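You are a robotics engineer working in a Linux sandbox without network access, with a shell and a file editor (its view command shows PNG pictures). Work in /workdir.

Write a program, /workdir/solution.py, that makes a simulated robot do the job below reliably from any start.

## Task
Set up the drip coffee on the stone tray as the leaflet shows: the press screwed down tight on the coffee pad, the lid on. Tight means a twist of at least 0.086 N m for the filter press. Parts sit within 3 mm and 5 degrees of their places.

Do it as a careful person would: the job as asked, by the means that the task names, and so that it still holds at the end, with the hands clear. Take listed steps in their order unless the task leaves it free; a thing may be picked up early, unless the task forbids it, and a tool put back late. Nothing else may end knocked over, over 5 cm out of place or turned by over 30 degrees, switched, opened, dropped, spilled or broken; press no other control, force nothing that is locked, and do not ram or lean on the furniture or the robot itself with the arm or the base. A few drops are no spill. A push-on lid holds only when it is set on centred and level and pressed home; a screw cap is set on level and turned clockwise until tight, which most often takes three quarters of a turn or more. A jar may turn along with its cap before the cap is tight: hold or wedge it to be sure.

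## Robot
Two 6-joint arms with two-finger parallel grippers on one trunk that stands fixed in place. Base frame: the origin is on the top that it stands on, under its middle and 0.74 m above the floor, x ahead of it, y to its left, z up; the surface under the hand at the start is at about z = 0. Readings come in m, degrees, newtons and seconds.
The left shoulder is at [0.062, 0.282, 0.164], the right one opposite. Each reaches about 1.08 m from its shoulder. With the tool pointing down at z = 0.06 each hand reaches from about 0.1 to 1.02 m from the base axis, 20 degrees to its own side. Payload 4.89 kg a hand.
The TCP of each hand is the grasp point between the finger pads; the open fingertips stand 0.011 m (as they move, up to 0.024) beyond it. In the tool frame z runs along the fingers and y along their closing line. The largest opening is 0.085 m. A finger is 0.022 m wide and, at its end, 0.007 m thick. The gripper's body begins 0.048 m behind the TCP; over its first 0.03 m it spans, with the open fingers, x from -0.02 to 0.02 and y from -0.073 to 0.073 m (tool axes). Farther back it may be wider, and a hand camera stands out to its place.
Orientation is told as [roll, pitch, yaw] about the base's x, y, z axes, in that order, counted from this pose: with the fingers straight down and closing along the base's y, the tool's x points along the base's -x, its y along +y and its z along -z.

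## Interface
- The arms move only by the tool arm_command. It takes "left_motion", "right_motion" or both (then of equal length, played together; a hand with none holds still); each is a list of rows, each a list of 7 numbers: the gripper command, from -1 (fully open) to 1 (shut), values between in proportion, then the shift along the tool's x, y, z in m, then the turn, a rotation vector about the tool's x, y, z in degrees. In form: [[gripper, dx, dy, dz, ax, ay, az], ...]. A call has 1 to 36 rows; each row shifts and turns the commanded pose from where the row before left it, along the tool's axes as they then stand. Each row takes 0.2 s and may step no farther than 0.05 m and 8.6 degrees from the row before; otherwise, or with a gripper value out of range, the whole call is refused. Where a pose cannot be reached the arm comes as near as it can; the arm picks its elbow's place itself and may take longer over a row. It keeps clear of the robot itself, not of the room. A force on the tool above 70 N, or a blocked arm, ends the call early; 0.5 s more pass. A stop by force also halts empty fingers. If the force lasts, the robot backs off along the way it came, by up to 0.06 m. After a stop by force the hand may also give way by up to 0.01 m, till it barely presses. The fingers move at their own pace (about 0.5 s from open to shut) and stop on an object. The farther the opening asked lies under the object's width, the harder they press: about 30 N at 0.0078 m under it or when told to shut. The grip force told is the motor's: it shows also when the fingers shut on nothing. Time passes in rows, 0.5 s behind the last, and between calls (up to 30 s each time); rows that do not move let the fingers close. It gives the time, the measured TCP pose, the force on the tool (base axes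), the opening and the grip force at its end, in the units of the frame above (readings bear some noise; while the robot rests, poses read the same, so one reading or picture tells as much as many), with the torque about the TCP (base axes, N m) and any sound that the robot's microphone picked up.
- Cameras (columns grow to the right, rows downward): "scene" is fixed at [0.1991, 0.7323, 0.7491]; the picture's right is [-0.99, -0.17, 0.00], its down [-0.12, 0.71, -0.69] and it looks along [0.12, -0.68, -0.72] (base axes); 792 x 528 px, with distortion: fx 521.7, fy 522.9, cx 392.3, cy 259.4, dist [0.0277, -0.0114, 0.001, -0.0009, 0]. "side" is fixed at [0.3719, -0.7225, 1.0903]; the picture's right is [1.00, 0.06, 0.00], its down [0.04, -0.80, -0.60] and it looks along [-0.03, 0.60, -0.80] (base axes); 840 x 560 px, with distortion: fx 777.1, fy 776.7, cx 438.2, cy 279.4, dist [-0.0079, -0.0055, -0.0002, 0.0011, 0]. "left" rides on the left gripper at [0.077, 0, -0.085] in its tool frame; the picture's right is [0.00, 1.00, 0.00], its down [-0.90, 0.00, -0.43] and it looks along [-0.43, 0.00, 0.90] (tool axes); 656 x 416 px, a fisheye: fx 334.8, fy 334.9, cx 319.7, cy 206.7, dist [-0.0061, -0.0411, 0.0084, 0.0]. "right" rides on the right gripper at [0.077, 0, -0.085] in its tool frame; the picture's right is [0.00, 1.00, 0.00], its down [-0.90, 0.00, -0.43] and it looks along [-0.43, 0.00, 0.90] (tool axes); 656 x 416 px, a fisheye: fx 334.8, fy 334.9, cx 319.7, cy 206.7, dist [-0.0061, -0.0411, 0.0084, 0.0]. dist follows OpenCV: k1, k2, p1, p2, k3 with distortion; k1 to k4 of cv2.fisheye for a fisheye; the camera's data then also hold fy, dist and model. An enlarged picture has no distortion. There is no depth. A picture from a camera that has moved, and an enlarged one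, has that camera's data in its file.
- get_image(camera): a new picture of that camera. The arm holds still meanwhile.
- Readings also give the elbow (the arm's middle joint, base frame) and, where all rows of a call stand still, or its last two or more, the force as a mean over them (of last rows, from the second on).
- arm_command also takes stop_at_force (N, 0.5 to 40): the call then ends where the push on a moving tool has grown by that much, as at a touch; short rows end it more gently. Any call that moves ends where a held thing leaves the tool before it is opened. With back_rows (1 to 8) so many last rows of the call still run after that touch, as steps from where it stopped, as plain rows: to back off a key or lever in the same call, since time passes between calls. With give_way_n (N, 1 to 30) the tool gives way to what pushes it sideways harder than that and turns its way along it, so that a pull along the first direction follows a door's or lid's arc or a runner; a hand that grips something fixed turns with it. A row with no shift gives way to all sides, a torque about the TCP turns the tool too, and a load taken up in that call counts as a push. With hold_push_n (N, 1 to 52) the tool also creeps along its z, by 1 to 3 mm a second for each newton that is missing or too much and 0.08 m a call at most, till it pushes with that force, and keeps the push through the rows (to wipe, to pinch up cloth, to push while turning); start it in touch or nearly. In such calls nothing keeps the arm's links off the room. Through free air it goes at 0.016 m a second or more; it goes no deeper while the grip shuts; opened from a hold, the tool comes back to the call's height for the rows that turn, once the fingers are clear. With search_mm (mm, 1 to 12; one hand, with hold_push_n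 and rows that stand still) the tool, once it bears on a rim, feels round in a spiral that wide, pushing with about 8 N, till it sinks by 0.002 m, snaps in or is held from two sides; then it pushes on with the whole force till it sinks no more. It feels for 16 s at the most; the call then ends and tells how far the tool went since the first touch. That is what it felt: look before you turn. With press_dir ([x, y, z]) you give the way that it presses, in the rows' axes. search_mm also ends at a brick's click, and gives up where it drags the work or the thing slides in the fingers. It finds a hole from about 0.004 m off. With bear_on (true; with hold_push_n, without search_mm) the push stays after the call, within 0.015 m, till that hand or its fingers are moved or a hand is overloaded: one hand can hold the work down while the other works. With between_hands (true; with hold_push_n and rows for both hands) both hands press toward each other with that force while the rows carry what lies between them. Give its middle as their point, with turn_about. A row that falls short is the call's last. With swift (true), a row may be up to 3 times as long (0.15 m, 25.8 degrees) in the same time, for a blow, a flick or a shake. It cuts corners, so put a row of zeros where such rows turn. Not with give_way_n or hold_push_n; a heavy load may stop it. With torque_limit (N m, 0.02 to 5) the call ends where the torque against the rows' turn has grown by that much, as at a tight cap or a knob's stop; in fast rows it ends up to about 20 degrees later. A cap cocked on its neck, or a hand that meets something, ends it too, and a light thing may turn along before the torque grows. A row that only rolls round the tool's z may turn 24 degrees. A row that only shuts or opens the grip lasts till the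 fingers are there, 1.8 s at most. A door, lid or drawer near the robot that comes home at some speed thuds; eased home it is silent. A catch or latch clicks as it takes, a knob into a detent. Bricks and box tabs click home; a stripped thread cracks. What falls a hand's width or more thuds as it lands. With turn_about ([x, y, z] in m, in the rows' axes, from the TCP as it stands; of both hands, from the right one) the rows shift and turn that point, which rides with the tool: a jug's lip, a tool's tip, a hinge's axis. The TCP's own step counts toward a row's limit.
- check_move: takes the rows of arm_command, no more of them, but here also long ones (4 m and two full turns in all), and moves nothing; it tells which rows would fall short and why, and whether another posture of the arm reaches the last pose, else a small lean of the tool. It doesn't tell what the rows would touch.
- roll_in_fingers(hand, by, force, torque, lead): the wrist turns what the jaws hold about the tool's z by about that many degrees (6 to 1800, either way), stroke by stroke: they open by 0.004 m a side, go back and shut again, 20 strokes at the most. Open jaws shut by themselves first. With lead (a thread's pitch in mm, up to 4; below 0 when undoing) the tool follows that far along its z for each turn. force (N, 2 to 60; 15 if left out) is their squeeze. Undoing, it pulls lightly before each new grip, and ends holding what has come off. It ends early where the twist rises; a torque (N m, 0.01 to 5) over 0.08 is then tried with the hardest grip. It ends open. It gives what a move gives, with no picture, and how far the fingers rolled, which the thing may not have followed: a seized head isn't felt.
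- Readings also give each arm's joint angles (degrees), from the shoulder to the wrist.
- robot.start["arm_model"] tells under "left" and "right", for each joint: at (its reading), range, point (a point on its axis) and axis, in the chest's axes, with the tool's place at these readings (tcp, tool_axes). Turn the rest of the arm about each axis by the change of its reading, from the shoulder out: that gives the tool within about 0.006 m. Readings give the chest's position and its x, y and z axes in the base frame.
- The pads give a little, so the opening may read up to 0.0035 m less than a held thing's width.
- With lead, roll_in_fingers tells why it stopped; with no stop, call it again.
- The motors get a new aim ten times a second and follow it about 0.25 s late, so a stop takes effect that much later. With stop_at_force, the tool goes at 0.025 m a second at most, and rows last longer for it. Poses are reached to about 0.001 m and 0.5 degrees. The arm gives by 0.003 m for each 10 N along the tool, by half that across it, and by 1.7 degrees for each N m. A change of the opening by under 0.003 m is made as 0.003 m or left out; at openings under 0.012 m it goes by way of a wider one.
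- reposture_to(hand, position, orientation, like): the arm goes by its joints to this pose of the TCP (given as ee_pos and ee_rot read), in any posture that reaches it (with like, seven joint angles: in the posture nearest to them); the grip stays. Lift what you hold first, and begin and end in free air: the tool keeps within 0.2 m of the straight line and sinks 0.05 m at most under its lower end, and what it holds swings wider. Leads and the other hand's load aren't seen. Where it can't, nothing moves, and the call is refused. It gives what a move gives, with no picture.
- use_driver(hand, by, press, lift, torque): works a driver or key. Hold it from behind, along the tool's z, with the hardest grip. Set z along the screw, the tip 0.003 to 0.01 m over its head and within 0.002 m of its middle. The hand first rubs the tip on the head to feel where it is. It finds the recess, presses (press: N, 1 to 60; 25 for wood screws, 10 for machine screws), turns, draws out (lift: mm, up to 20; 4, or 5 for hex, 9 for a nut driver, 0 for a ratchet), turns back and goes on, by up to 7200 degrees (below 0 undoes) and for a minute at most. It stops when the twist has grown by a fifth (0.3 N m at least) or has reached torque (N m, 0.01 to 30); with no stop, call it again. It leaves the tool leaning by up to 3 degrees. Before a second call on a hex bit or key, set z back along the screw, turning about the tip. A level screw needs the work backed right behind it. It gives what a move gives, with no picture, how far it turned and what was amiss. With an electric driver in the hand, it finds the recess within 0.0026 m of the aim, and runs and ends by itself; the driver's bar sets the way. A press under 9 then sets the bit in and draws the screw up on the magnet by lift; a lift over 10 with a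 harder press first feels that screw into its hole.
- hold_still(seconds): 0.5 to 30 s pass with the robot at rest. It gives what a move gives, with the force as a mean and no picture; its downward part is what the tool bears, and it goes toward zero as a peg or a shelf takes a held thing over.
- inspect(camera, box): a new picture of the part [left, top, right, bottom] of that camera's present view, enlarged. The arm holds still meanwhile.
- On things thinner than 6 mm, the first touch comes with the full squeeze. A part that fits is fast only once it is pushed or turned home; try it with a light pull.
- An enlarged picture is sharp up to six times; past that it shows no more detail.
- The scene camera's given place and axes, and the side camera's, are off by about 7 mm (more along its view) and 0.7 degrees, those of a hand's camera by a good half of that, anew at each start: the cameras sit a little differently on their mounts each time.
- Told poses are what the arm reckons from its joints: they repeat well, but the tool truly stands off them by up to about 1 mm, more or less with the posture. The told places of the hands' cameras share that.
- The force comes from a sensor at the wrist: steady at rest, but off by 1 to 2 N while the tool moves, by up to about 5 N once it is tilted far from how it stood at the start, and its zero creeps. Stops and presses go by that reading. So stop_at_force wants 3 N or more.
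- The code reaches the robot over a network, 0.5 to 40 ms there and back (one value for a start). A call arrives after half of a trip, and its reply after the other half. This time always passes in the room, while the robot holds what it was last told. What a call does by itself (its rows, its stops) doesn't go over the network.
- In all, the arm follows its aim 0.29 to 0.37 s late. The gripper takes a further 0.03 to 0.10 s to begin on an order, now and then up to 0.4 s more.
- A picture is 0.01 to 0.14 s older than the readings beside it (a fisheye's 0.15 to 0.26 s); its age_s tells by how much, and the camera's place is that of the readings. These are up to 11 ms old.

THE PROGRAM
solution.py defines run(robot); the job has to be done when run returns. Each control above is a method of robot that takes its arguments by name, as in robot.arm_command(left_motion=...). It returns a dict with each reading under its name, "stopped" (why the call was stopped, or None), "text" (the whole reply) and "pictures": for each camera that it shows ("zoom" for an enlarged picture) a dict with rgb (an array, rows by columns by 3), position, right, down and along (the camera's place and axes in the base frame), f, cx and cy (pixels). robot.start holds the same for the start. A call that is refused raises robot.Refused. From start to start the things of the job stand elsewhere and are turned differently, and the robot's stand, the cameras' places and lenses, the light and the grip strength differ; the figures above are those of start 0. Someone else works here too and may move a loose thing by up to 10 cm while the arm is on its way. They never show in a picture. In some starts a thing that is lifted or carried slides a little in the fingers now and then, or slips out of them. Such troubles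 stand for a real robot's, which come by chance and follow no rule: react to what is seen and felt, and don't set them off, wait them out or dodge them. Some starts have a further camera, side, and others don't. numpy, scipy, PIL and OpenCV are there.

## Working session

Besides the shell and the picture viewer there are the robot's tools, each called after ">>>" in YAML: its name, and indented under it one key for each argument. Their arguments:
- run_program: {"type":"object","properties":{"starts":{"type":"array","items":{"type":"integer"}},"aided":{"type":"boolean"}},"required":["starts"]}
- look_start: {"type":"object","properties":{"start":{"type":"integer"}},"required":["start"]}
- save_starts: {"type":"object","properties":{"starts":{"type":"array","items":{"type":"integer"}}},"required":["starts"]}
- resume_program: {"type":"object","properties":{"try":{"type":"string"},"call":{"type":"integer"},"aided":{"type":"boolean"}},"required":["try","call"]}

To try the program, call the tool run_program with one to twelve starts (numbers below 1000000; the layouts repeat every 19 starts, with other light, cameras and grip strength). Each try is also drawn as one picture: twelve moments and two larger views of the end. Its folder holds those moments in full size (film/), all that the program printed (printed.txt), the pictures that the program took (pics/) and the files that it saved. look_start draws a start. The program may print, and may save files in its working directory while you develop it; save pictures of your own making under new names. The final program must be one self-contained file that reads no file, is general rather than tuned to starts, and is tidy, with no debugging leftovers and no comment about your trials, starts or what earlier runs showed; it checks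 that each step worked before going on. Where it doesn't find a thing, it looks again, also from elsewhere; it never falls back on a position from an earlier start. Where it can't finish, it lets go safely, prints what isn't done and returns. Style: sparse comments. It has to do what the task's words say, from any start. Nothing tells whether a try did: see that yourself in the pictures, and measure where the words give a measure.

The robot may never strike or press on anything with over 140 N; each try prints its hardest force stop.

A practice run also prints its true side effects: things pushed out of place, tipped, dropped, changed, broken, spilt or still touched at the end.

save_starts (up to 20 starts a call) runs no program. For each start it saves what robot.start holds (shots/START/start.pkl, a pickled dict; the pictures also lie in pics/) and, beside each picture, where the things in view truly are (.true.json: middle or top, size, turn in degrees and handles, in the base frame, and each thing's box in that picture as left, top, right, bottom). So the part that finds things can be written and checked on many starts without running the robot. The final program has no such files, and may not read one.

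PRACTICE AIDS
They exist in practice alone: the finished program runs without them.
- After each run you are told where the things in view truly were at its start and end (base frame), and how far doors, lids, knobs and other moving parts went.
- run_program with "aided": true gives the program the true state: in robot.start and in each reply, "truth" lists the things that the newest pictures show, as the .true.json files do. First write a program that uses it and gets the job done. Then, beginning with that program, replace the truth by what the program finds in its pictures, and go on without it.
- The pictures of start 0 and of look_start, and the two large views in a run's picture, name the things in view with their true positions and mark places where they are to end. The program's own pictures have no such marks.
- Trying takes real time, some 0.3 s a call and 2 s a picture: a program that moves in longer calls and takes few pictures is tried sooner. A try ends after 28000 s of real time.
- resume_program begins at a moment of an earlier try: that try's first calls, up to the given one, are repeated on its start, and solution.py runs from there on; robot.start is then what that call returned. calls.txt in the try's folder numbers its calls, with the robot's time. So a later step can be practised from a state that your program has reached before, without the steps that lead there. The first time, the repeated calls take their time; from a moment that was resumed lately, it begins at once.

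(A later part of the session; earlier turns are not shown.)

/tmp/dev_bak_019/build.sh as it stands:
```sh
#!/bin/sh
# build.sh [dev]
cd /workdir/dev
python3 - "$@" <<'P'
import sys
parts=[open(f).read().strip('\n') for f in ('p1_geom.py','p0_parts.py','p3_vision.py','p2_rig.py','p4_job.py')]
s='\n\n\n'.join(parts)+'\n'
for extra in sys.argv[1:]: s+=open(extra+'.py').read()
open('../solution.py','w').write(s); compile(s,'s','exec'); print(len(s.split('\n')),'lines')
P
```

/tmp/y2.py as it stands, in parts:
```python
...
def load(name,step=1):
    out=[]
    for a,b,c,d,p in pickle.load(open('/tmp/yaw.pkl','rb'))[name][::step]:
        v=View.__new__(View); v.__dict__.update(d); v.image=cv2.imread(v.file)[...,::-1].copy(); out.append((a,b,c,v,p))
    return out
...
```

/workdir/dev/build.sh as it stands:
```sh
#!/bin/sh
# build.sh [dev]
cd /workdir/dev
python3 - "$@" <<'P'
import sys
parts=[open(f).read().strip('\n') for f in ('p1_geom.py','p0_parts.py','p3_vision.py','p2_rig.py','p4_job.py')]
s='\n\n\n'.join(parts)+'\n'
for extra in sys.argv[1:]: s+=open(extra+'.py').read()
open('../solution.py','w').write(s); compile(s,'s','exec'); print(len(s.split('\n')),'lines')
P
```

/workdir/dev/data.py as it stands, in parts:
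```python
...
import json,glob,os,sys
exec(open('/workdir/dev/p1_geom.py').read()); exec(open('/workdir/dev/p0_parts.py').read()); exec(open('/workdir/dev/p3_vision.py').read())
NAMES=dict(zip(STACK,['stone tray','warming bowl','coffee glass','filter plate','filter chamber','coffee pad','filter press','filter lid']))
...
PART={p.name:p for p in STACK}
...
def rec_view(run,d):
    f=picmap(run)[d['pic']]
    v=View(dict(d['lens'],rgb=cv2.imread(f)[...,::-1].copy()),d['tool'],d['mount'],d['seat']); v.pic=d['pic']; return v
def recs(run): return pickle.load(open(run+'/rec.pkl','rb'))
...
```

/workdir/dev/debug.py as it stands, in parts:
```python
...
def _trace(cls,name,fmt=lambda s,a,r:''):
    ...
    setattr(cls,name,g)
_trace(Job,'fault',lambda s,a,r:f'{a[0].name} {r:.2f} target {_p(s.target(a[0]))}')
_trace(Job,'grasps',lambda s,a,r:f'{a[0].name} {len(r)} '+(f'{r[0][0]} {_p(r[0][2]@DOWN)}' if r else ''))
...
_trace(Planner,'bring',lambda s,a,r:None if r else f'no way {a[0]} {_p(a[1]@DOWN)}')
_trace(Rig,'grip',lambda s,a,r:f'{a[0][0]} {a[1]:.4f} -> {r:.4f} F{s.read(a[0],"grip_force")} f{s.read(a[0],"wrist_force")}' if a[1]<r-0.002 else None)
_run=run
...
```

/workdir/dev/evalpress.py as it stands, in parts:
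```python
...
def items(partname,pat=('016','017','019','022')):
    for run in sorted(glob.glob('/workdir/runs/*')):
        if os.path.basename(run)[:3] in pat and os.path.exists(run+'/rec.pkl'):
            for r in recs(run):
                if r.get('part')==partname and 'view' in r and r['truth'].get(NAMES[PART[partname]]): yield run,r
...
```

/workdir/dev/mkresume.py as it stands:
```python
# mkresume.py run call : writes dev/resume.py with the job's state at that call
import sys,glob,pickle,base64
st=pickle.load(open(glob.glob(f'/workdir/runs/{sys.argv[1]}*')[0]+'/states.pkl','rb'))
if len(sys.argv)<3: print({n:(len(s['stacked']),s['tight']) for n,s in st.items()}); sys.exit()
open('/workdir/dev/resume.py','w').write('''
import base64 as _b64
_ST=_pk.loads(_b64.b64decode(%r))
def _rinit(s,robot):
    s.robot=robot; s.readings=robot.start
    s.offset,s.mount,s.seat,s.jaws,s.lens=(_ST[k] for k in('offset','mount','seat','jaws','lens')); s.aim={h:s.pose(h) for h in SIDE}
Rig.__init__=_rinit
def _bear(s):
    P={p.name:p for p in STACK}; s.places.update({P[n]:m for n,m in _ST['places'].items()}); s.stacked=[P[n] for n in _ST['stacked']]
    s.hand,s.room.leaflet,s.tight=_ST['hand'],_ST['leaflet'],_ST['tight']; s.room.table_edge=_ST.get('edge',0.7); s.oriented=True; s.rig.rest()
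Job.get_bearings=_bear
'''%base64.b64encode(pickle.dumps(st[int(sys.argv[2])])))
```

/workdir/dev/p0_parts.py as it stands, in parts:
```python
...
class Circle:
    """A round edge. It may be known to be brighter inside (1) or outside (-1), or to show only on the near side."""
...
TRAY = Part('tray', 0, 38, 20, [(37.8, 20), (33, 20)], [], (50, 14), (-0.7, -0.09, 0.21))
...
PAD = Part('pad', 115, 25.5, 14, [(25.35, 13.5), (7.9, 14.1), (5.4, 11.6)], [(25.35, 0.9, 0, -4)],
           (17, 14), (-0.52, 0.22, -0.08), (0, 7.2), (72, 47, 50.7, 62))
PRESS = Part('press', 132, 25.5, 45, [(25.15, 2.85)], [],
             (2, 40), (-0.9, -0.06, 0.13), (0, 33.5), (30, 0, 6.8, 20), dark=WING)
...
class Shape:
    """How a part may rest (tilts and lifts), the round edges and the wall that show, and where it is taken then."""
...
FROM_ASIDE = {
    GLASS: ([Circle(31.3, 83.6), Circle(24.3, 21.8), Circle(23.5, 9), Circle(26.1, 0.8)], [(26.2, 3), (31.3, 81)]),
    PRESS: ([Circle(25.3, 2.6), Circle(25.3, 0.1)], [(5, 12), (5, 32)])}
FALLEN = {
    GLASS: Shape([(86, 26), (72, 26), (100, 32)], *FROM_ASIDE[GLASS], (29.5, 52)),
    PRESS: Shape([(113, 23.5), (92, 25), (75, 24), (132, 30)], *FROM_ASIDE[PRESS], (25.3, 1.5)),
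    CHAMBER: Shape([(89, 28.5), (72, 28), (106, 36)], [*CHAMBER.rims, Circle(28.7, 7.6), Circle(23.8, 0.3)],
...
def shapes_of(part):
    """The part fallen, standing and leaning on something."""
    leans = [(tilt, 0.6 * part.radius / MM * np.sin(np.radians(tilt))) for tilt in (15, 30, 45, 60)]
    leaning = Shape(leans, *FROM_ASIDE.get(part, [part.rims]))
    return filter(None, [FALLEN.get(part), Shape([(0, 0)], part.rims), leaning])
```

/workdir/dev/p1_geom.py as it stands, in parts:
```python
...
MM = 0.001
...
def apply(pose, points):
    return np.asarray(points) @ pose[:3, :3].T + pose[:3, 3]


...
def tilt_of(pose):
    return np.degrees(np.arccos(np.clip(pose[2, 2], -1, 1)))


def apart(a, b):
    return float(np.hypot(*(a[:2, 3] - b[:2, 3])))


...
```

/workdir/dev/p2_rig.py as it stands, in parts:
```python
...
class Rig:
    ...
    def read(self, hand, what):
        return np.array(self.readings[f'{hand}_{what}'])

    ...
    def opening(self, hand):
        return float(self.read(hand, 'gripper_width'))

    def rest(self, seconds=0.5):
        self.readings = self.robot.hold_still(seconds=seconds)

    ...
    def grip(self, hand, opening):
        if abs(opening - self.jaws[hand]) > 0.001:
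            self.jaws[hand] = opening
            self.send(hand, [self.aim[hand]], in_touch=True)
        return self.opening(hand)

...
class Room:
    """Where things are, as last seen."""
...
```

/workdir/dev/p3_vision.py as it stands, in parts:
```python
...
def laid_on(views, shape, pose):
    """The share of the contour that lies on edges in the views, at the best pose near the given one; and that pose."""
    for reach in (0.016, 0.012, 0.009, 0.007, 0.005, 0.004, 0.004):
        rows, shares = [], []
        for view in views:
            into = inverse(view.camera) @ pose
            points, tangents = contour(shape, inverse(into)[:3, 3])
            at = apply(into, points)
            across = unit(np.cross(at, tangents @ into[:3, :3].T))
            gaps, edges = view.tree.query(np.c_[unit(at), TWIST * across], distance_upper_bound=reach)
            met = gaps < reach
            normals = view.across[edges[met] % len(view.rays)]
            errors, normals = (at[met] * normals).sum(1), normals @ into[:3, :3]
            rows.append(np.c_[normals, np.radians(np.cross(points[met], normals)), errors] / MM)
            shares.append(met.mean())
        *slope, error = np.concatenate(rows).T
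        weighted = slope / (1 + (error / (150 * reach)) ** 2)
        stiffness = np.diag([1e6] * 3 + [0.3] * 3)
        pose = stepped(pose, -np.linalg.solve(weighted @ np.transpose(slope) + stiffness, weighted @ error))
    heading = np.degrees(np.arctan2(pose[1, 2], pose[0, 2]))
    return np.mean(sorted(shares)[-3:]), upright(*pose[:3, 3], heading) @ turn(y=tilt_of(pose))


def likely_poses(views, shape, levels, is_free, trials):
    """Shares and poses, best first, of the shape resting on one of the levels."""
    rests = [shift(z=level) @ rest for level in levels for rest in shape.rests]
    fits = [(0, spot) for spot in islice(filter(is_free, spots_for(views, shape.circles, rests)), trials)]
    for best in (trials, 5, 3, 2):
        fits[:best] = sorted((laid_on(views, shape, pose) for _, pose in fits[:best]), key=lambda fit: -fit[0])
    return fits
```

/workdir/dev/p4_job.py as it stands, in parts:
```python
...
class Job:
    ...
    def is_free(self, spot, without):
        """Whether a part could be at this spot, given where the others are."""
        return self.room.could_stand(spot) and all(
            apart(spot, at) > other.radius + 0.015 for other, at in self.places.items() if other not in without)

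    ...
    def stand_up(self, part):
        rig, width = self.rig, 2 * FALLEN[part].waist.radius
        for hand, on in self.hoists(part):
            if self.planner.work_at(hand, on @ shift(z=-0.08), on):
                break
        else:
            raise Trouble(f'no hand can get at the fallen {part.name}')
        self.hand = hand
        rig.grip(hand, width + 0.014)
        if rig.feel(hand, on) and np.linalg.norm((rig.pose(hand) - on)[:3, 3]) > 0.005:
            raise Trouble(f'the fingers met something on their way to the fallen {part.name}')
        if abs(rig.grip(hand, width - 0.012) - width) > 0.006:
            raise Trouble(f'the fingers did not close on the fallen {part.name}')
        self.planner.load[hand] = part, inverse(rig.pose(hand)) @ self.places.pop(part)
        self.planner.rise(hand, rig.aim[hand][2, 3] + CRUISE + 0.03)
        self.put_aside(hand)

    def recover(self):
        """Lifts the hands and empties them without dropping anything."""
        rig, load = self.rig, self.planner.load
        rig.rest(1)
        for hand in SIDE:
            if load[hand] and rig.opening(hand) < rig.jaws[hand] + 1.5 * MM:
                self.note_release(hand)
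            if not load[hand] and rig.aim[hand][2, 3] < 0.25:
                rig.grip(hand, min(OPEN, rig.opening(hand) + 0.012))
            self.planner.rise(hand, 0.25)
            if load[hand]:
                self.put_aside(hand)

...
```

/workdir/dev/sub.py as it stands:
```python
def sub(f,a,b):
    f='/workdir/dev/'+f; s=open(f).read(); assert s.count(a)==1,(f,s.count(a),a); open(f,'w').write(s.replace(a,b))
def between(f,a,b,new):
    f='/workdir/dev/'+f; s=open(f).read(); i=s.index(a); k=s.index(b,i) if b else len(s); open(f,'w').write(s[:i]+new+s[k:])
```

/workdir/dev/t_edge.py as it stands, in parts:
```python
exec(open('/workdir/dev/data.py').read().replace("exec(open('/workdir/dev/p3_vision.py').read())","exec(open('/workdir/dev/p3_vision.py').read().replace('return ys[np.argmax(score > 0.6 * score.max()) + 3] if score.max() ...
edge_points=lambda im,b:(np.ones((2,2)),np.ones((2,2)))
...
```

View /workdir/v/pad.png

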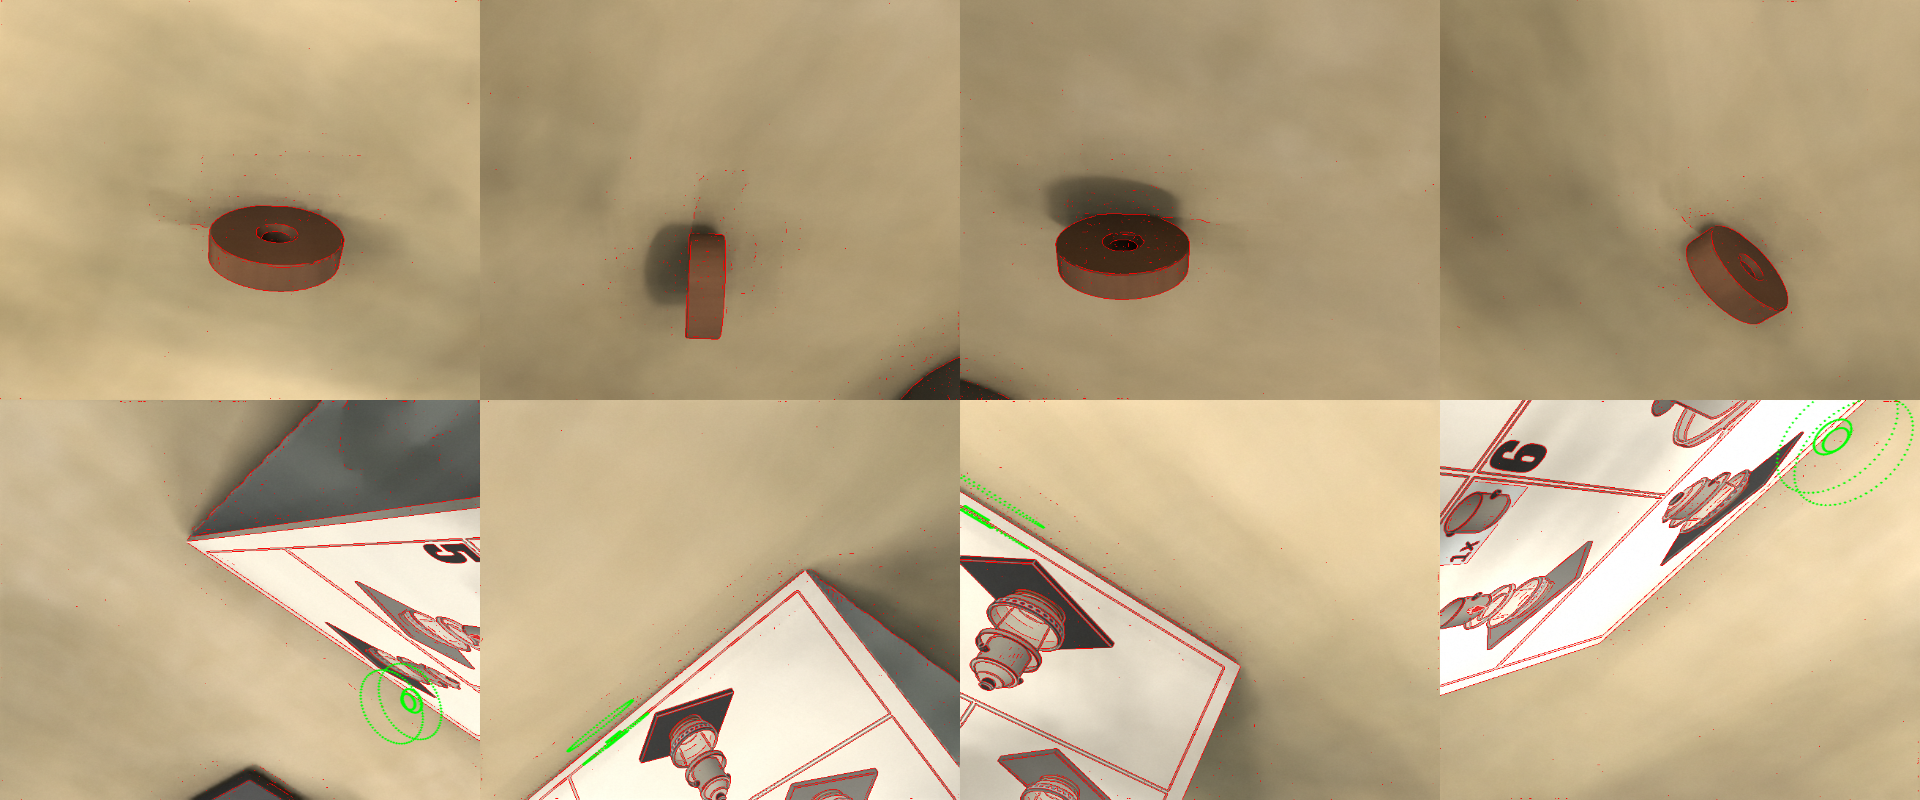

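```bash
cd /workdir; rm dev/resume.py; cp dev/p3_vision.py /tmp/p3_old.py; cat > /tmp/e.py <<'EOF'
exec(open('/workdir/dev/sub.py').read())
sub('p0_parts.py',"""    PRESS: ([Circle(25.3, 2.6)""","""    PAD: ([Circle(25.35, 13.4), Circle(25.35, 0.7)], [(25.5, 2), (25.5, 12)]),
    PRESS: ([Circle(25.3, 2.6)""")
sub('p0_parts.py',"""    PRESS: Shape([(113""","""    PAD: Shape([(90, 25), (74, 24)], *FROM_ASIDE[PAD], (25.35, 7)),
    PRESS: Shape([(113""")
sub('p3_vision.py',"""            shares.append(met.mean())
""","""            # Edges that all run one way count for little: any straight line would do for a circle seen edge-on.
            shares.append(min(met.mean(), 5 * np.linalg.eigvalsh(normals.T @ normals)[1] / len(met)))
""")
EOF
python3 /tmp/e.py; cat dev/offline.py | head -30; cat > dev/t_exam.py <<'EOF'
exec(open('/workdir/dev/offline.py').read())
k=int(sys.argv[1]); out=[]; items=[]
for run in sorted(g for p in sys.argv[3:] for g in glob.glob('/workdir/runs/'+p+'*')):
    if not os.path.exists(run+'/rec.pkl'): continue
    ex=[(run,i,r) for i,r in enumerate(recs(run)) if r['kind']=='examine' and len(r['views'])>2 and 'places' in r]
    items+=[e for n,e in enumerate(ex) if n<16 or e[2]['result'] is not None]
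for run,i,r in items[k::2]:
    part=PART[r['part']]; t=r['truth'].get(NAMES[part]); lead=r['lead']
    views=[rec_view(run,v) for v in r['views']]
    j=Job.__new__(Job); j.room=Room(); j.room.table_edge=0.9; j.places=j.room.places; j.places.update({PART[k]:v for k,v in r['places'].items()}); j.room.leaflet=r['leaflet']; j.stacked=[PART[k] for k in r['stacked']]
    def ok(spot): return not(apart(spot, j.places[TRAY]) < 0.04 and spot[2, 3] < j.stacked[-1].seat - 0.01) and j.is_free(spot,[part,*j.stacked])
    fits=[(*f[0],sh.enough) for sh in shapes_of(part) if (f:=likely_poses(views,sh,{0,0.007,0.014,0.025,round(lead[2,3],2)},ok,40))]
    err=lambda p:1000*np.linalg.norm(apply(p,[0,0,part.height/2])-t['centre'])
    out.append(dict(id=os.path.basename(run)[:3]+'_'+run[-3:]+':%d'%i,part=part.name,d=np.hypot(*(np.array(t['centre'][:2])-lead[:2,3])),tilt=t.get('tilt'),fits=[(s,tilt_of(p),err(p),e) for s,p,e in fits],old=None if r['result'] is None else err(r['result'])))
pickle.dump(out,open(f'/workdir/v/{sys.argv[2]}{k}.pkl','wb'))
EOF
cat > dev/t_exam_show.py <<'EOF'
import pickle,sys
from collections import Counter
R=sorted(sum((pickle.load(open(f'/workdir/v/{sys.argv[1]}{k}.pkl','rb')) for k in(0,1)),[]),key=lambda r:r['id']); c=Counter()
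for r in R:
    s,t,e,need=max(r['fits'],default=(0,0,0,1))
    new='hit' if s>need and e<12 else 'FALSE' if s>need else 'MISS' if r['d']<0.05 else 'none'
    old='none' if r['old'] is None else 'hit' if r['old']<12 else 'FALSE'
    c[old,new]+=1
    if new.isupper() or (old=='hit')!=(new=='hit') or (r['part']=='pad' and s>0.33): print(r['id'],r['part'],'t',r['tilt'],'d%.0f'%(r['d']*1000),old,'->',new,*['| %.2f t%.0f e%.0f'%f[:3] for f in r['fits']])
print(c)
EOF
export OMP_NUM_THREADS=1 OPENBLAS_NUM_THREADS=1; time (python3 dev/t_exam.py 0 exA 035 034 031 029 028 & python3 dev/t_exam.py 1 exA 035 034 031 029 028; wait); python3 dev/t_exam_show.py exA
```

```text
# offline Job without a robot
exec(open('/workdir/dev/data.py').read()); exec(open('/workdir/dev/p2_rig.py').read()); exec(open('/workdir/dev/p4_job.py').read())
class FakeRig:
    def __init__(s):
        s.aim={h:posture(h,PARKED)[0] for h in SIDE}; s.jaws={h:OPEN for h in SIDE}; s.legs=[]
    def opening(s,h): return s.jaws[h]
    def pose(s,h): return s.aim[h]
    def balls(s,h): return arm_balls(h,s.aim[h],s.jaws[h])
    def allows(s,h,legs): return True
    def travel(s,h,legs,pace=1): s.aim[h]=legs[-1](1); s.legs.append((h,legs))
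def job_at(run,n=None,name=None):
    st=pickle.load(open(run+'/states.pkl','rb'))
    if n is None: n=[k for k,v in st.items() if v['stacked'][-1]==name][0]
    st=st[n]; j=Job.__new__(Job); j.rig=FakeRig(); j.room=Room(); j.planner=Planner(j.rig,j.room); j.places=j.room.places
    j.places.update({PART[k]:v for k,v in st['places'].items()}); j.stacked=[PART[k] for k in st['stacked']]; j.hand=st['hand']; j.room.leaflet=st['leaflet']; j.tight=False; j.failures=0; j.room.table_edge=st.get('edge',0.7)
    return j
Still running in the background as job /tmp/bash_jobs.1000/0d59ee0d687f (pid 5315).
```

```bash
cat /tmp/bash_jobs.1000/0d59ee0d687f/stdout | tail -n +15 | cut -c1-170; cat /tmp/bash_jobs.1000/0d59ee0d687f/stderr | tail -5
```

```text
    j.places.update({PART[k]:v for k,v in st['places'].items()}); j.stacked=[PART[k] for k in st['stacked']]; j.hand=st['hand']; j.room.leaflet=st['leaflet']; j.tight=Fal
    return j
028_235:58 press t 91 d47 none -> hit | 0.49 t94 e3 | 0.15 t11 e60 | 0.25 t55 e14
028_235:60 press t 91 d21 none -> hit | 0.59 t92 e1 | 0.18 t9 e26 | 0.27 t31 e17
028_235:61 press t 91 d91 none -> hit | 0.42 t92 e1 | 0.16 t6 e28 | 0.19 t60 e58
028_235:67 press t 91 d61 none -> hit | 0.62 t92 e1 | 0.17 t2 e28 | 0.29 t59 e6
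028_235:70 press t 91 d26 none -> hit | 0.65 t91 e2 | 0.27 t3 e32 | 0.19 t41 e20
028_235:71 press t 91 d68 none -> hit | 0.55 t92 e2 | 0.21 t6 e24 | 0.18 t34 e40
028_236:53 pad t 157 d58 hit -> hit | 0.26 t88 e9 | 0.93 t22 e1 | 0.71 t22 e1
029_235:49 pad t 0 d80 hit -> hit | 0.29 t74 e17 | 0.95 t0 e1 | 0.84 t1 e1
029_235:63 pad t 116 d19 FALSE -> FALSE | 0.21 t69 e26 | 0.99 t0 e28 | 0.85 t0 e28
029_240:41 pad t 0 d1 hit -> hit | 0.21 t70 e21 | 0.98 t0 e1 | 0.84 t0 e1
029_241:100 press t 180 d2 FALSE -> FALSE | 0.35 t146 e17 | 1.00 t0 e42 | 0.64 t0 e43
029_241:102 press t 180 d2 FALSE -> FALSE | 0.32 t136 e23 | 1.00 t1 e42 | 0.65 t0 e43
029_241:104 press t 180 d2 FALSE -> FALSE | 0.31 t138 e23 | 1.00 t0 e42 | 0.64 t0 e43
029_241:106 press t 180 d2 FALSE -> FALSE | 0.30 t138 e23 | 1.00 t0 e42 | 0.64 t1 e43
029_241:108 press t 180 d2 FALSE -> FALSE | 0.32 t136 e24 | 1.00 t0 e42 | 0.64 t0 e43
029_241:110 press t 180 d2 FALSE -> FALSE | 0.36 t143 e17 | 0.98 t0 e42 | 0.64 t1 e42
029_241:111 press t 180 d2 FALSE -> FALSE | 0.33 t137 e22 | 1.00 t0 e41 | 0.64 t1 e42
029_241:113 press t 180 d2 FALSE -> FALSE | 0.32 t135 e24 | 0.99 t0 e42 | 0.65 t1 e43
029_241:115 press t 180 d2 FALSE -> FALSE | 0.32 t137 e23 | 0.99 t0 e42 | 0.64 t1 e43
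029_241:117 press t 180 d2 FALSE -> FALSE | 0.30 t136 e24 | 1.00 t0 e42 | 0.65 t1 e43
029_241:119 press t 180 d2 FALSE -> FALSE | 0.36 t146 e17 | 1.00 t0 e42 | 0.64 t1 e43
029_241:121 press t 180 d2 FALSE -> FALSE | 0.36 t145 e17 | 1.00 t1 e42 | 0.64 t0 e43
029_241:123 press t 180 d2 FALSE -> FALSE | 0.32 t143 e17 | 0.99 t0 e42 | 0.65 t1 e43
029_241:124 press t 180 d2 FALSE -> FALSE | 0.31 t136 e24 | 1.00 t1 e42 | 0.64 t1 e43
029_241:126 press t 180 d2 FALSE -> FALSE | 0.31 t137 e23 | 1.00 t0 e42 | 0.64 t1 e42
029_241:128 press t 180 d2 FALSE -> FALSE | 0.32 t138 e23 | 1.00 t0 e42 | 0.64 t0 e43
029_241:130 press t 180 d2 FALSE -> FALSE | 0.32 t136 e21 | 1.00 t1 e42 | 0.64 t0 e43
029_241:132 press t 180 d2 FALSE -> FALSE | 0.35 t142 e20 | 1.00 t0 e42 | 0.64 t0 e43
029_241:134 press t 180 d2 FALSE -> FALSE | 0.32 t138 e21 | 1.00 t0 e42 | 0.64 t0 e43
029_241:136 press t 180 d2 FALSE -> FALSE | 0.37 t146 e17 | 0.99 t0 e42 | 0.64 t1 e43
029_241:137 press t 180 d2 FALSE -> FALSE | 0.33 t139 e20 | 1.00 t1 e42 | 0.65 t0 e43
029_241:139 press t 180 d2 FALSE -> FALSE | 0.33 t138 e22 | 1.00 t0 e42 | 0.64 t1 e43
029_241:141 press t 180 d2 FALSE -> FALSE | 0.31 t137 e23 | 1.00 t0 e42 | 0.64 t1 e43
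029_241:143 press t 180 d2 FALSE -> FALSE | 0.32 t138 e20 | 1.00 t0 e42 | 0.64 t0 e43
029_241:145 press t 180 d2 FALSE -> FALSE | 0.30 t136 e22 | 0.99 t0 e42 | 0.65 t1 e43
029_241:147 press t 180 d2 FALSE -> FALSE | 0.38 t145 e17 | 1.00 t1 e42 | 0.64 t1 e43
029_241:149 press t 180 d2 FALSE -> FALSE | 0.38 t146 e18 | 1.00 t0 e42 | 0.65 t2 e43
029_241:61 press t 117 d22 FALSE -> hit | 0.65 t118 e2 | 0.35 t14 e41 | 0.44 t62 e44
029_241:62 press t 117 d4 FALSE -> hit | 0.72 t117 e2 | 0.22 t5 e16 | 0.40 t60 e44
029_241:63 press t 180 d6 FALSE -> FALSE | 0.29 t134 e23 | 0.26 t7 e28 | 0.64 t1 e42
029_241:65 press t 180 d2 FALSE -> FALSE | 0.35 t135 e22 | 1.00 t0 e42 | 0.64 t1 e42
029_241:67 press t 180 d2 FALSE -> FALSE | 0.35 t139 e20 | 1.00 t0 e42 | 0.64 t1 e43
029_241:69 press t 180 d2 FALSE -> FALSE | 0.37 t145 e18 | 1.00 t0 e42 | 0.64 t0 e42
029_241:71 press t 180 d2 FALSE -> FALSE | 0.37 t143 e20 | 1.00 t0 e42 | 0.64 t0 e42
029_241:72 press t 180 d2 FALSE -> FALSE | 0.36 t138 e20 | 0.99 t0 e42 | 0.65 t0 e42
029_241:74 press t 180 d2 FALSE -> FALSE | 0.32 t136 e24 | 1.00 t0 e42 | 0.64 t1 e42
029_241:76 press t 180 d2 FALSE -> FALSE | 0.33 t141 e20 | 1.00 t0 e42 | 0.65 t0 e43
029_241:78 press t 180 d2 FALSE -> FALSE | 0.34 t144 e17 | 1.00 t0 e42 | 0.65 t1 e43
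029_241:80 press t 180 d2 FALSE -> FALSE | 0.32 t138 e23 | 0.99 t0 e42 | 0.64 t0 e43
029_241:82 press t 180 d2 FALSE -> FALSE | 0.32 t139 e20 | 1.00 t1 e42 | 0.66 t0 e43
029_241:84 press t 180 d2 FALSE -> FALSE | 0.31 t139 e22 | 1.00 t0 e42 | 0.64 t0 e43
029_241:85 press t 180 d2 FALSE -> FALSE | 0.33 t137 e20 | 1.00 t0 e42 | 0.64 t1 e43
029_241:87 press t 180 d2 FALSE -> FALSE | 0.28 t136 e21 | 1.00 t0 e42 | 0.65 t0 e43
029_241:89 press t 180 d2 FALSE -> FALSE | 0.32 t136 e22 | 1.00 t0 e42 | 0.65 t0 e43
029_241:91 press t 180 d2 FALSE -> FALSE | 0.38 t146 e17 | 1.00 t0 e42 | 0.64 t1 e43
029_241:93 press t 180 d2 FALSE -> FALSE | 0.31 t137 e23 | 1.00 t0 e42 | 0.66 t2 e43
029_241:95 press t 180 d2 FALSE -> FALSE | 0.32 t138 e23 | 0.99 t0 e42 | 0.65 t2 e43
029_241:97 press t 180 d2 FALSE -> FALSE | 0.32 t139 e22 | 1.00 t0 e42 | 0.64 t1 e43
029_241:98 press t 180 d2 FALSE -> FALSE | 0.30 t135 e24 | 1.00 t0 e42 | 0.64 t0 e43
029_243:79 pad t 0 d2 hit -> hit | 0.21 t69 e31 | 0.98 t0 e1 | 0.85 t0 e1
029_243:82 pad t 0 d1 hit -> hit | 0.24 t69 e18 | 1.00 t0 e1 | 0.85 t0 e1
029_244:29 plate t 168 d36 none -> MISS | 0.53 t11 e8 | 0.53 t11 e8
029_244:31 plate t 168 d1 none -> MISS | 0.52 t13 e10 | 0.52 t14 e10
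029_244:32 plate t 168 d1 none -> MISS | 0.51 t12 e8 | 0.53 t13 e10
029_244:34 plate t 168 d1 none -> MISS | 0.54 t13 e10 | 0.54 t13 e10
029_244:37 plate t 168 d3 none -> MISS | 0.51 t13 e10 | 0.49 t14 e10
029_244:38 plate t 168 d6 none -> MISS | 0.53 t13 e10 | 0.51 t13 e10
029_244:39 plate t 168 d6 none -> MISS | 0.49 t13 e10 | 0.50 t14 e10
029_244:40 plate t 168 d3 none -> MISS | 0.50 t13 e10 | 0.49 t14 e10
029_244:42 plate t 168 d3 none -> MISS | 0.50 t13 e10 | 0.50 t14 e10
029_244:43 plate t 168 d1 none -> MISS | 0.52 t12 e8 | 0.51 t14 e10
029_244:44 plate t 168 d1 none -> MISS | 0.52 t14 e10 | 0.51 t14 e10
035_331:33 pad t 90 d25 none -> hit | 0.84 t89 e1 | 0.30 t19 e13 | 0.43 t24 e2
035_331:44 pad t 90 d10 none -> hit | 0.84 t90 e1 | 0.18 t15 e6 | 0.39 t55 e3
035_331:49 pad t 90 d15 none -> hit | 0.85 t91 e1 | 0.19 t9 e11 | 0.52 t62 e1
Counter({('hit', 'hit'): 72, ('FALSE', 'FALSE'): 48, ('none', 'none'): 35, ('none', 'MISS'): 11, ('none', 'hit'): 9, ('FALSE', 'none'): 7, ('FALSE', 'hit'): 2})

real	13m36.114s
user	26m4.919s
sys	0m6.701s
```

```bash
cd /workdir; cat > /tmp/e.py <<'EOF'
exec(open('/workdir/dev/sub.py').read())
sub('p4_job.py',"abs(rig.grip(hand, width - 0.012) - width) > 0.006","abs(rig.grip(hand, width + part.jaws[1] - part.jaws[2]) - width) > 0.006")
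sub('debug.py',"if a[1]<r-0.002 else None)","if a[1]<r-0.0007 else None)")
EOF
python3 /tmp/e.py; python3 dev/mkresume.py 035_start331 255; dev/build.sh debug resume; sed -n 253,257p runs/035_start331/calls.txt; grep -h 'grip . 0.0470' runs/0[23]*/log.txt | head
```

```text
1798 lines
253 366.6 s arm_command
254 367.6 s arm_command
255 369.5 s arm_command
256 369.5 s check_move
257 371.6 s arm_command
[132  210.9] grip l 0.0470 -> 0.0599 F30.3 f[1.  0.9 2.9] 
[135  215.1] grip r 0.0470 -> 0.0597 F22.4 f[0.3 0.4 1.4] 
[133  209.9] grip l 0.0470 -> 0.0598 F31.8 f[ 0.   1.4 -0.2] 
[235  326.1] grip l 0.0470 -> 0.0507 F17.1 f[ 0.   0.  -0.3] 
[236  340.7] grip l 0.0470 -> 0.0508 F20.4 f[-0.5  0.1  2.8] 
[237  336.9] grip r 0.0470 -> 0.0508 F19.2 f[-0.7 -0.6  0.5] 
[239  341.2] grip r 0.0470 -> 0.0508 F16.9 f[0.4 1.2 1.4] 
[240  334.4] grip r 0.0470 -> 0.0496 F17.1 f[-0.3 -1.1  3.3] 
[238  342.8] grip r 0.0470 -> 0.0508 F16.8 f[0.  0.9 1.7] 
[272  393.9] grip l 0.0470 -> 0.0508 F19.9 f[0.1 0.8 1.6] 
```

>>> resume_program:
  try: "035_start331"
  call: 255
  aided: true

```text
start 331: the program ran to its end; ended at 850 s after 306 calls; force stops 0; side effects: none; picture: runs/036_start331/film.png
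truly, at the start (base frame, m): stone tray middle [0.35, 0.087, 0.01], turned -92.0 degrees; warming bowl middle [0.434, 0.3, 0.025], turned 163.0 degrees; coffee glass middle [0.38, -0.129, 0.043], turned -12.0 degrees; filter plate middle [0.207, 0.497, 0.009], turned -95.0 degrees; filter chamber middle [0.491, -0.197, 0.029], turned 96.0 degrees; coffee pad middle [0.137, 0.252, 0.007], turned 41.0 degrees; filter lid middle [0.218, -0.127, 0.019], turned -178.0 degrees; filter press middle [0.207, 0.094, 0.023], turned 100.0 degrees; leaflet middle [0.636, 0.121, 0.133], turned -87.0 degrees
truly, at the end (base frame, m): stone tray middle [0.35, 0.087, 0.01], turned -92.0 degrees; warming bowl middle [0.35, 0.087, 0.039], turned 130.0 degrees; coffee glass middle [0.351, 0.087, 0.068], turned 2.0 degrees; filter plate middle [0.351, 0.088, 0.112], turned -104.0 degrees; filter chamber middle [0.351, 0.088, 0.134], turned 87.0 degrees; coffee pad middle [0.35, 0.088, 0.122], turned -4.0 degrees; filter lid middle [0.351, 0.089, 0.175], turned -152.0 degrees; filter press middle [0.351, 0.088, 0.152], turned 64.0 degrees
no hand can get at the pad
the press is not between the fingers
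the drip coffee is set up
```

```bash
cd /workdir; grep -v 'bring no way' runs/036_start331/log.txt | cut -c1-190 | head -48; grep -h 'grip . 0.0470' runs/0[23]*/log.txt | awk '{print $(NF-4), $0}' | grep -o '> 0.0[45][0-9]*' | sort | uniq -c | head -12
```

```text
[  1  370.5] ==== add pad
[  1  370.5] grasps pad 0  
[  1  370.5] pick_up TROUBLE no hand can get at the pad
[  5  375.7] recover  
[  5  375.7] ==== add pad
[  9  378.8]    TEXT inspect 3.21 times; it has an f, cx and cy of its own
[ 25  397.8]    likely 4 fallen 0.20 (307.6 84.6 38.8 y0.1 t74.3) 0.17 (333.8 126.2 46.6 y-71.6 t73.7)
[ 25  397.8]    likely 4 standing 0.12 (391.2 60.2 12.7 y56.0 t9.8) 0.11 (368.3 48.2 6.7 y-46.9 t6.0)
[ 25  397.8]    likely 4 fallen 0.15 (354.8 130.0 37.2 y-97.7 t44.8) 0.13 (343.3 130.0 37.3 y-84.5 t44.9)
[ 25  397.8] examine pad lead (325.9 110.1 0.0 y0.0 t0.0) -> None true(270 358 -10 y106 t90)
[ 29  413.0]    TEXT get_image taken
[ 37  423.6] spot 3 views; leaflet (543.3 112.7 0.0 y3.1 t0.0) edge 0.730
[ 37  423.6]      pad None true(270 358 -10 y106 t90)
[ 37  423.6]    likely 3 fallen 0.52 (263.2 355.5 23.5 y15.8 t88.8) 0.52 (276.8 359.4 23.8 y15.7 t91.2)
[ 53  446.5]    likely 4 fallen 0.83 (276.6 360.4 23.7 y16.2 t90.3) 0.83 (276.6 360.4 23.7 y16.2 t90.3)
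[ 53  446.5]    likely 4 standing 0.23 (264.7 357.5 2.7 y16.0 t17.0) 0.15 (267.1 362.3 11.6 y-66.5 t15.8)
[ 53  446.5]    likely 4 fallen 0.36 (272.0 360.2 21.0 y-147.7 t55.4) 0.36 (275.7 360.0 20.5 y-164.9 t59.7)
[ 53  446.5] examine pad lead (263.2 355.5 23.5 y15.8 t88.8) -> (276.6 360.4 23.7 y16.2 t90.3) true(270 358 -10 y106 t90)
[ 53  446.5] search  cpu21.0
[ 53  446.5] hoists pad 11 right z=[ 0.4059  0.1176 -0.9063] x=[0.8705 0.2522 0.4226] 
[ 59  462.7] grip r 0.0470 -> 0.0509 F18.5 f[-0.1  0.2 -0.2] 
[ 66  487.9]    STOP row 32 (right hand): touch [(32, 0.0224, [-0.2, -0.8, 0.3], 0.0506)]
[ 67  489.0]    MOVED arm_command coffee pad [399, -162, 15] -> [400, -163, 7] t 180 y -25.0
[ 68  491.4] put_aside  
[ 68  491.4] stand_up  
[ 85  516.7]    likely 4 fallen 0.18 (397.8 -168.4 23.0 y-108.8 t74.5) 0.16 (397.7 -168.4 22.9 y-108.0 t74.6)
[ 85  516.7]    likely 4 standing 0.98 (399.6 -162.9 -0.1 y-152.6 t0.3) 0.97 (399.6 -162.9 -0.1 y-148.5 t0.3)
[ 85  516.7]    likely 4 fallen 0.84 (399.6 -162.9 -0.1 y176.9 t0.3) 0.84 (399.6 -162.9 -0.1 y176.9 t0.3)
[ 85  516.7] examine pad lead (399.7 -161.4 0.0 y0.0 t0.0) -> (399.5 -162.9 -0.1 y-152.6 t0.0) true(400 -163 0 y-25 t180)
[ 85  516.7] search  cpu5.1
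[ 85  516.7] grasps pad 46 right (399.5 -162.9 27.9 y132.4 t0.0) 
[ 90  525.5] look approach r pad (399.7 -163.0 -0.0 y-152.6 t0.1) [0.81] true(400 -163 0 y-25 t180)
[ 90  525.5] grasps pad 46 right (399.7 -163.0 28.0 y132.4 t0.0) 
[ 94  532.0] look take_hold r pad (399.4 -162.8 -0.2 y-152.6 t0.2) [0.81] true(400 -163 0 y-25 t180)
[ 96  534.2] grip r 0.0470 -> 0.0509 F18.8 f[-0.6  0.2 -1. ] 
[100  539.5] look check_load r pad (399.0 -163.1 104.3 y-152.6 t0.1) [0.81] true(400 -163 104 y-25 t180)
[105  547.3] look set_down r chamber (349.6 87.3 105.0 y87.8 t0.4) [0.66] true(350 87 105 y88 t0)
[108  551.0] look check_load r pad (349.0 87.3 175.2 y-132.2 t0.4) [0.75] true(350 87 175 y-5 t180)
[111  556.9]    MOVED arm_command coffee pad [350, 88, 164] -> [350, 88, 123] t 180 y -3.0
[116  561.2] look look_down r pad (349.4 87.8 116.0 y88.0 t0.5) [0.65] true(350 88 116 y-3 t180)
[116  561.2] fault pad 0.35 target (349.2 87.4 115.0 y88.0 t0.0) 
[116  561.2] ==== add press
[116  561.2] grasps press 4 right (206.0 94.0 57.6 y0.0 t0.0) 
[121  569.5] look approach r press (206.7 94.6 0.1 y-78.4 t0.1) [0.87] true(207 94 0 y100 t0)
[121  569.5] grasps press 4 right (206.7 94.6 57.7 y-78.4 t0.0) 
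[125  574.3] look approach r press (206.4 94.3 0.2 y-78.9 t0.2) [0.93] true(207 94 0 y100 t0)
[125  574.3] grasps press 4 right (206.4 94.3 57.8 y-78.9 t0.0) 
[128  579.2]    MOVED arm_command filter press [207, 94, 23] -> [162, 172, 23] t 0 y 99.0
      6 > 0.0496
      3 > 0.0497
      1 > 0.0499
      3 > 0.0500
      2 > 0.0501
      1 > 0.0502
      4 > 0.0503
      6 > 0.0504
      1 > 0.0505
      4 > 0.0507
     33 > 0.0508
      8 > 0.0509
```

```bash
cd /workdir; for r in runs/02[3-6]* runs/03[145]*; do [ -f $r/log.txt ] && grep -q 'check_load . pad' $r/log.txt && ! grep -q 'grip . 0.0470 -> 0.0[45][089]' $r/log.txt && echo $r; done; sed -n 242,248p runs/035_start331/calls.txt; grep -h 'STOP.*left the tool' runs/02[3-6]*/log.txt runs/03[145]*/log.txt | cut -c1-150; grep -l 'left the tool' runs/02[3-6]*/log.txt runs/03[145]*/log.txt | wc -l;  ls -d runs/02[3-6]* runs/03[145]* | wc -l; grep -h 'grip' runs/035_start331/log.txt | head
```

```text
runs/023_start200
runs/025_start217
runs/025_start219
runs/035_start331
242 351.3 s inspect
243 352.4 s arm_command
244 353.5 s arm_command
245 355.1 s arm_command
246 357.8 s arm_command
247 358.8 s hold_still
248 358.8 s inspect
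[134  194.6]    STOP row 5 (left hand): the held thing left the tool [(10, 0.1316, [-0.3, 0.3, -0.1], 0.0542)]
[360  507.9]    STOP row 12 (left hand): the held thing left the tool [(18, 0.2013, [-0.3, 0.3, 1.2], 0.0)]
[210  292.8]    STOP row 16 (left hand): the held thing left the tool [(35, 0.2254, [-0.4, -0.4, -0.5], 0.0485)]
[101  147.6]    STOP row 7 (left hand): the held thing left the tool [(10, 0.1313, [0.2, 0.0, -0.6], 0.0)]
[135  190.7]    STOP row 9 (left hand): the held thing left the tool [(10, 0.1743, [-0.2, -0.7, 0.2], 0.0529)]
[244  351.6]    STOP row 9 (right hand): the held thing left the tool [(10, 0.1239, [-0.2, 0.1, 0.7], 0.0455)]
[440  647.0]    STOP row 9 (left hand): the held thing left the tool [(22, 0.2355, [0.8, 0.1, -0.5], 0.0)]
[434  640.8]    STOP row 12 (left hand): the held thing left the tool [(21, 0.241, [-0.1, 0.0, 0.5], 0.0)]
[466  686.1]    STOP row 5 (left hand): the held thing left the tool [(5, 0.0701, [-0.2, -0.4, -0.1], 0.0)]
[255  355.1]    STOP row 4 (right hand): the held thing left the tool [(13, 0.1951, [-0.2, 0.0, 1.2], 0.0473)]
[281  387.7]    STOP row 13 (right hand): the held thing left the tool [(15, 0.2508, [0.1, -0.6, 0.5], 0.0)]
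[206  285.7]    STOP row 9 (left hand): the held thing left the tool [(10, 0.1503, [-0.4, 0.2, 0.3], 0.0505)]
[180  268.2]    STOP row 3 (right hand): the held thing left the tool [(8, 0.163, [-0.3, -0.3, -0.5], 0.0)]
[251  364.2]    STOP row 12 (right hand): the held thing left the tool [(17, 0.2145, [-0.4, 1.0, -0.9], 0.0474)]
10
53
[100  155.4] grip l 0.0000 -> 0.0045 F37.1 f[ 0.6  0.  -0.7] 
[133  195.6] grip l 0.0530 -> 0.0624 F33.4 f[-0.6  0.5  0.5] 
[170  255.9] grip r 0.0000 -> 0.0032 F35.2 f[-0.3 -0.1  1.9] 
[208  305.8] grip r 0.0500 -> 0.0592 F33.0 f[ 0.5  0.5 -0.1] 
```

```bash
cd /workdir; cat > solution.py <<'EOF'
def run(robot):
    r = robot.start
    for _ in range(3):
        print(r['right_gripper_width'], r['right_grip_force'])
        r = robot.hold_still(seconds=1)
EOF
```

```text
(no output)
```

>>> resume_program:
  try: "035_start331"
  call: 244

```text
start 331: the program ran to its end; ended at 358 s after 3 calls; force stops 0; side effects: ph pad is still touched; picture: runs/037_start331/film.png
truly, at the start (base frame, m): stone tray middle [0.35, 0.087, 0.01], turned -92.0 degrees; warming bowl middle [0.434, 0.3, 0.025], turned 163.0 degrees; coffee glass middle [0.38, -0.129, 0.043], turned -12.0 degrees; filter plate middle [0.207, 0.497, 0.009], turned -95.0 degrees; filter chamber middle [0.491, -0.197, 0.029], turned 96.0 degrees; coffee pad middle [0.137, 0.252, 0.007], turned 41.0 degrees; filter lid middle [0.218, -0.127, 0.019], turned -178.0 degrees; filter press middle [0.207, 0.094, 0.023], turned 100.0 degrees; leaflet middle [0.636, 0.121, 0.133], turned -87.0 degrees
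truly, at the end (base frame, m): stone tray middle [0.35, 0.087, 0.01], turned -92.0 degrees; warming bowl middle [0.35, 0.087, 0.039], turned 130.0 degrees; coffee glass middle [0.351, 0.087, 0.068], turned 2.0 degrees; filter plate middle [0.35, 0.087, 0.112], turned -105.0 degrees; filter chamber middle [0.35, 0.087, 0.134], turned 88.0 degrees; coffee pad middle [0.137, 0.253, 0.007], turned 41.0 degrees; filter lid middle [0.218, -0.127, 0.019], turned -178.0 degrees; filter press middle [0.207, 0.094, 0.023], turned 100.0 degrees
0.0483 18.3
0.0483 18.3
0.0483 18.8
```

```bash
cd /workdir; cat > /tmp/e.py <<'EOF'
exec(open('/workdir/dev/sub.py').read())
sub('p4_job.py',"if load[hand] and rig.opening(hand) < rig.jaws[hand] + 1.5 * MM:","if load[hand] and rig.is_empty(hand):")
sub('p2_rig.py',"""    def rest(self""","""    def is_empty(self, hand):
        return self.opening(hand) < 1.5 * MM or self.read(hand, 'grip_force') < 4

    def rest(self""")
sub('debug.py',"_trace(Job,'fault'","_trace(Rig,'is_empty',lambda s,a,r:f'{r} {s.opening(a[0])} {s.read(a[0],\"grip_force\")}')\n_trace(Job,'fault'")
EOF
python3 /tmp/e.py; grep -n 'is_empty' dev/p*.py; rm -f dev/resume.py; dev/build.sh debug; grep -B7 -A4 'met something' runs/035_start323/log.txt | cut -c1-180
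```

```text
dev/p2_rig.py:65:    def is_empty(self, hand):
dev/p4_job.py:452:            if load[hand] and rig.is_empty(hand):
1791 lines
[ 88  130.7]      lid (444.0 -24.0 0.0 y0.0 t0.0) true(445 -23 0 y79 t0)
[ 88  130.7] ==== add bowl
[ 88  130.7] grasps bowl 89 left (378.2 262.7 57.8 y120.0 t9.0) 
[ 90  143.9]    MOVED arm_command coffee glass [403, 163, 43] -> [348, 201, 43] t 0 y 165.0
[ 93  146.2] look approach l bowl (424.3 287.9 0.2 y0.0 t0.1) [0.55] true(424 288 0 y91 t0)
[ 93  146.2] grasps bowl 89 left (380.5 262.7 57.9 y120.0 t9.0) 
[ 96  151.5]    STOP row 15 (left hand): touch [(15, 0.07, [-0.1, 1.1, 1.3], 0.0252)]
[ 96  151.5] pick_up TROUBLE the fingers met something on their way to the bowl
[100  162.8] recover  
[100  162.8] ==== add bowl
[117  188.0]    likely 4 standing 1.00 (424.2 288.0 0.2 y9.4 t0.2) 1.00 (424.2 288.0 0.1 y15.1 t0.2)
[117  188.0]    likely 4 standing 0.98 (424.3 288.5 0.2 y-88.8 t1.7) 0.97 (424.3 288.5 0.2 y-89.1 t1.8)
```

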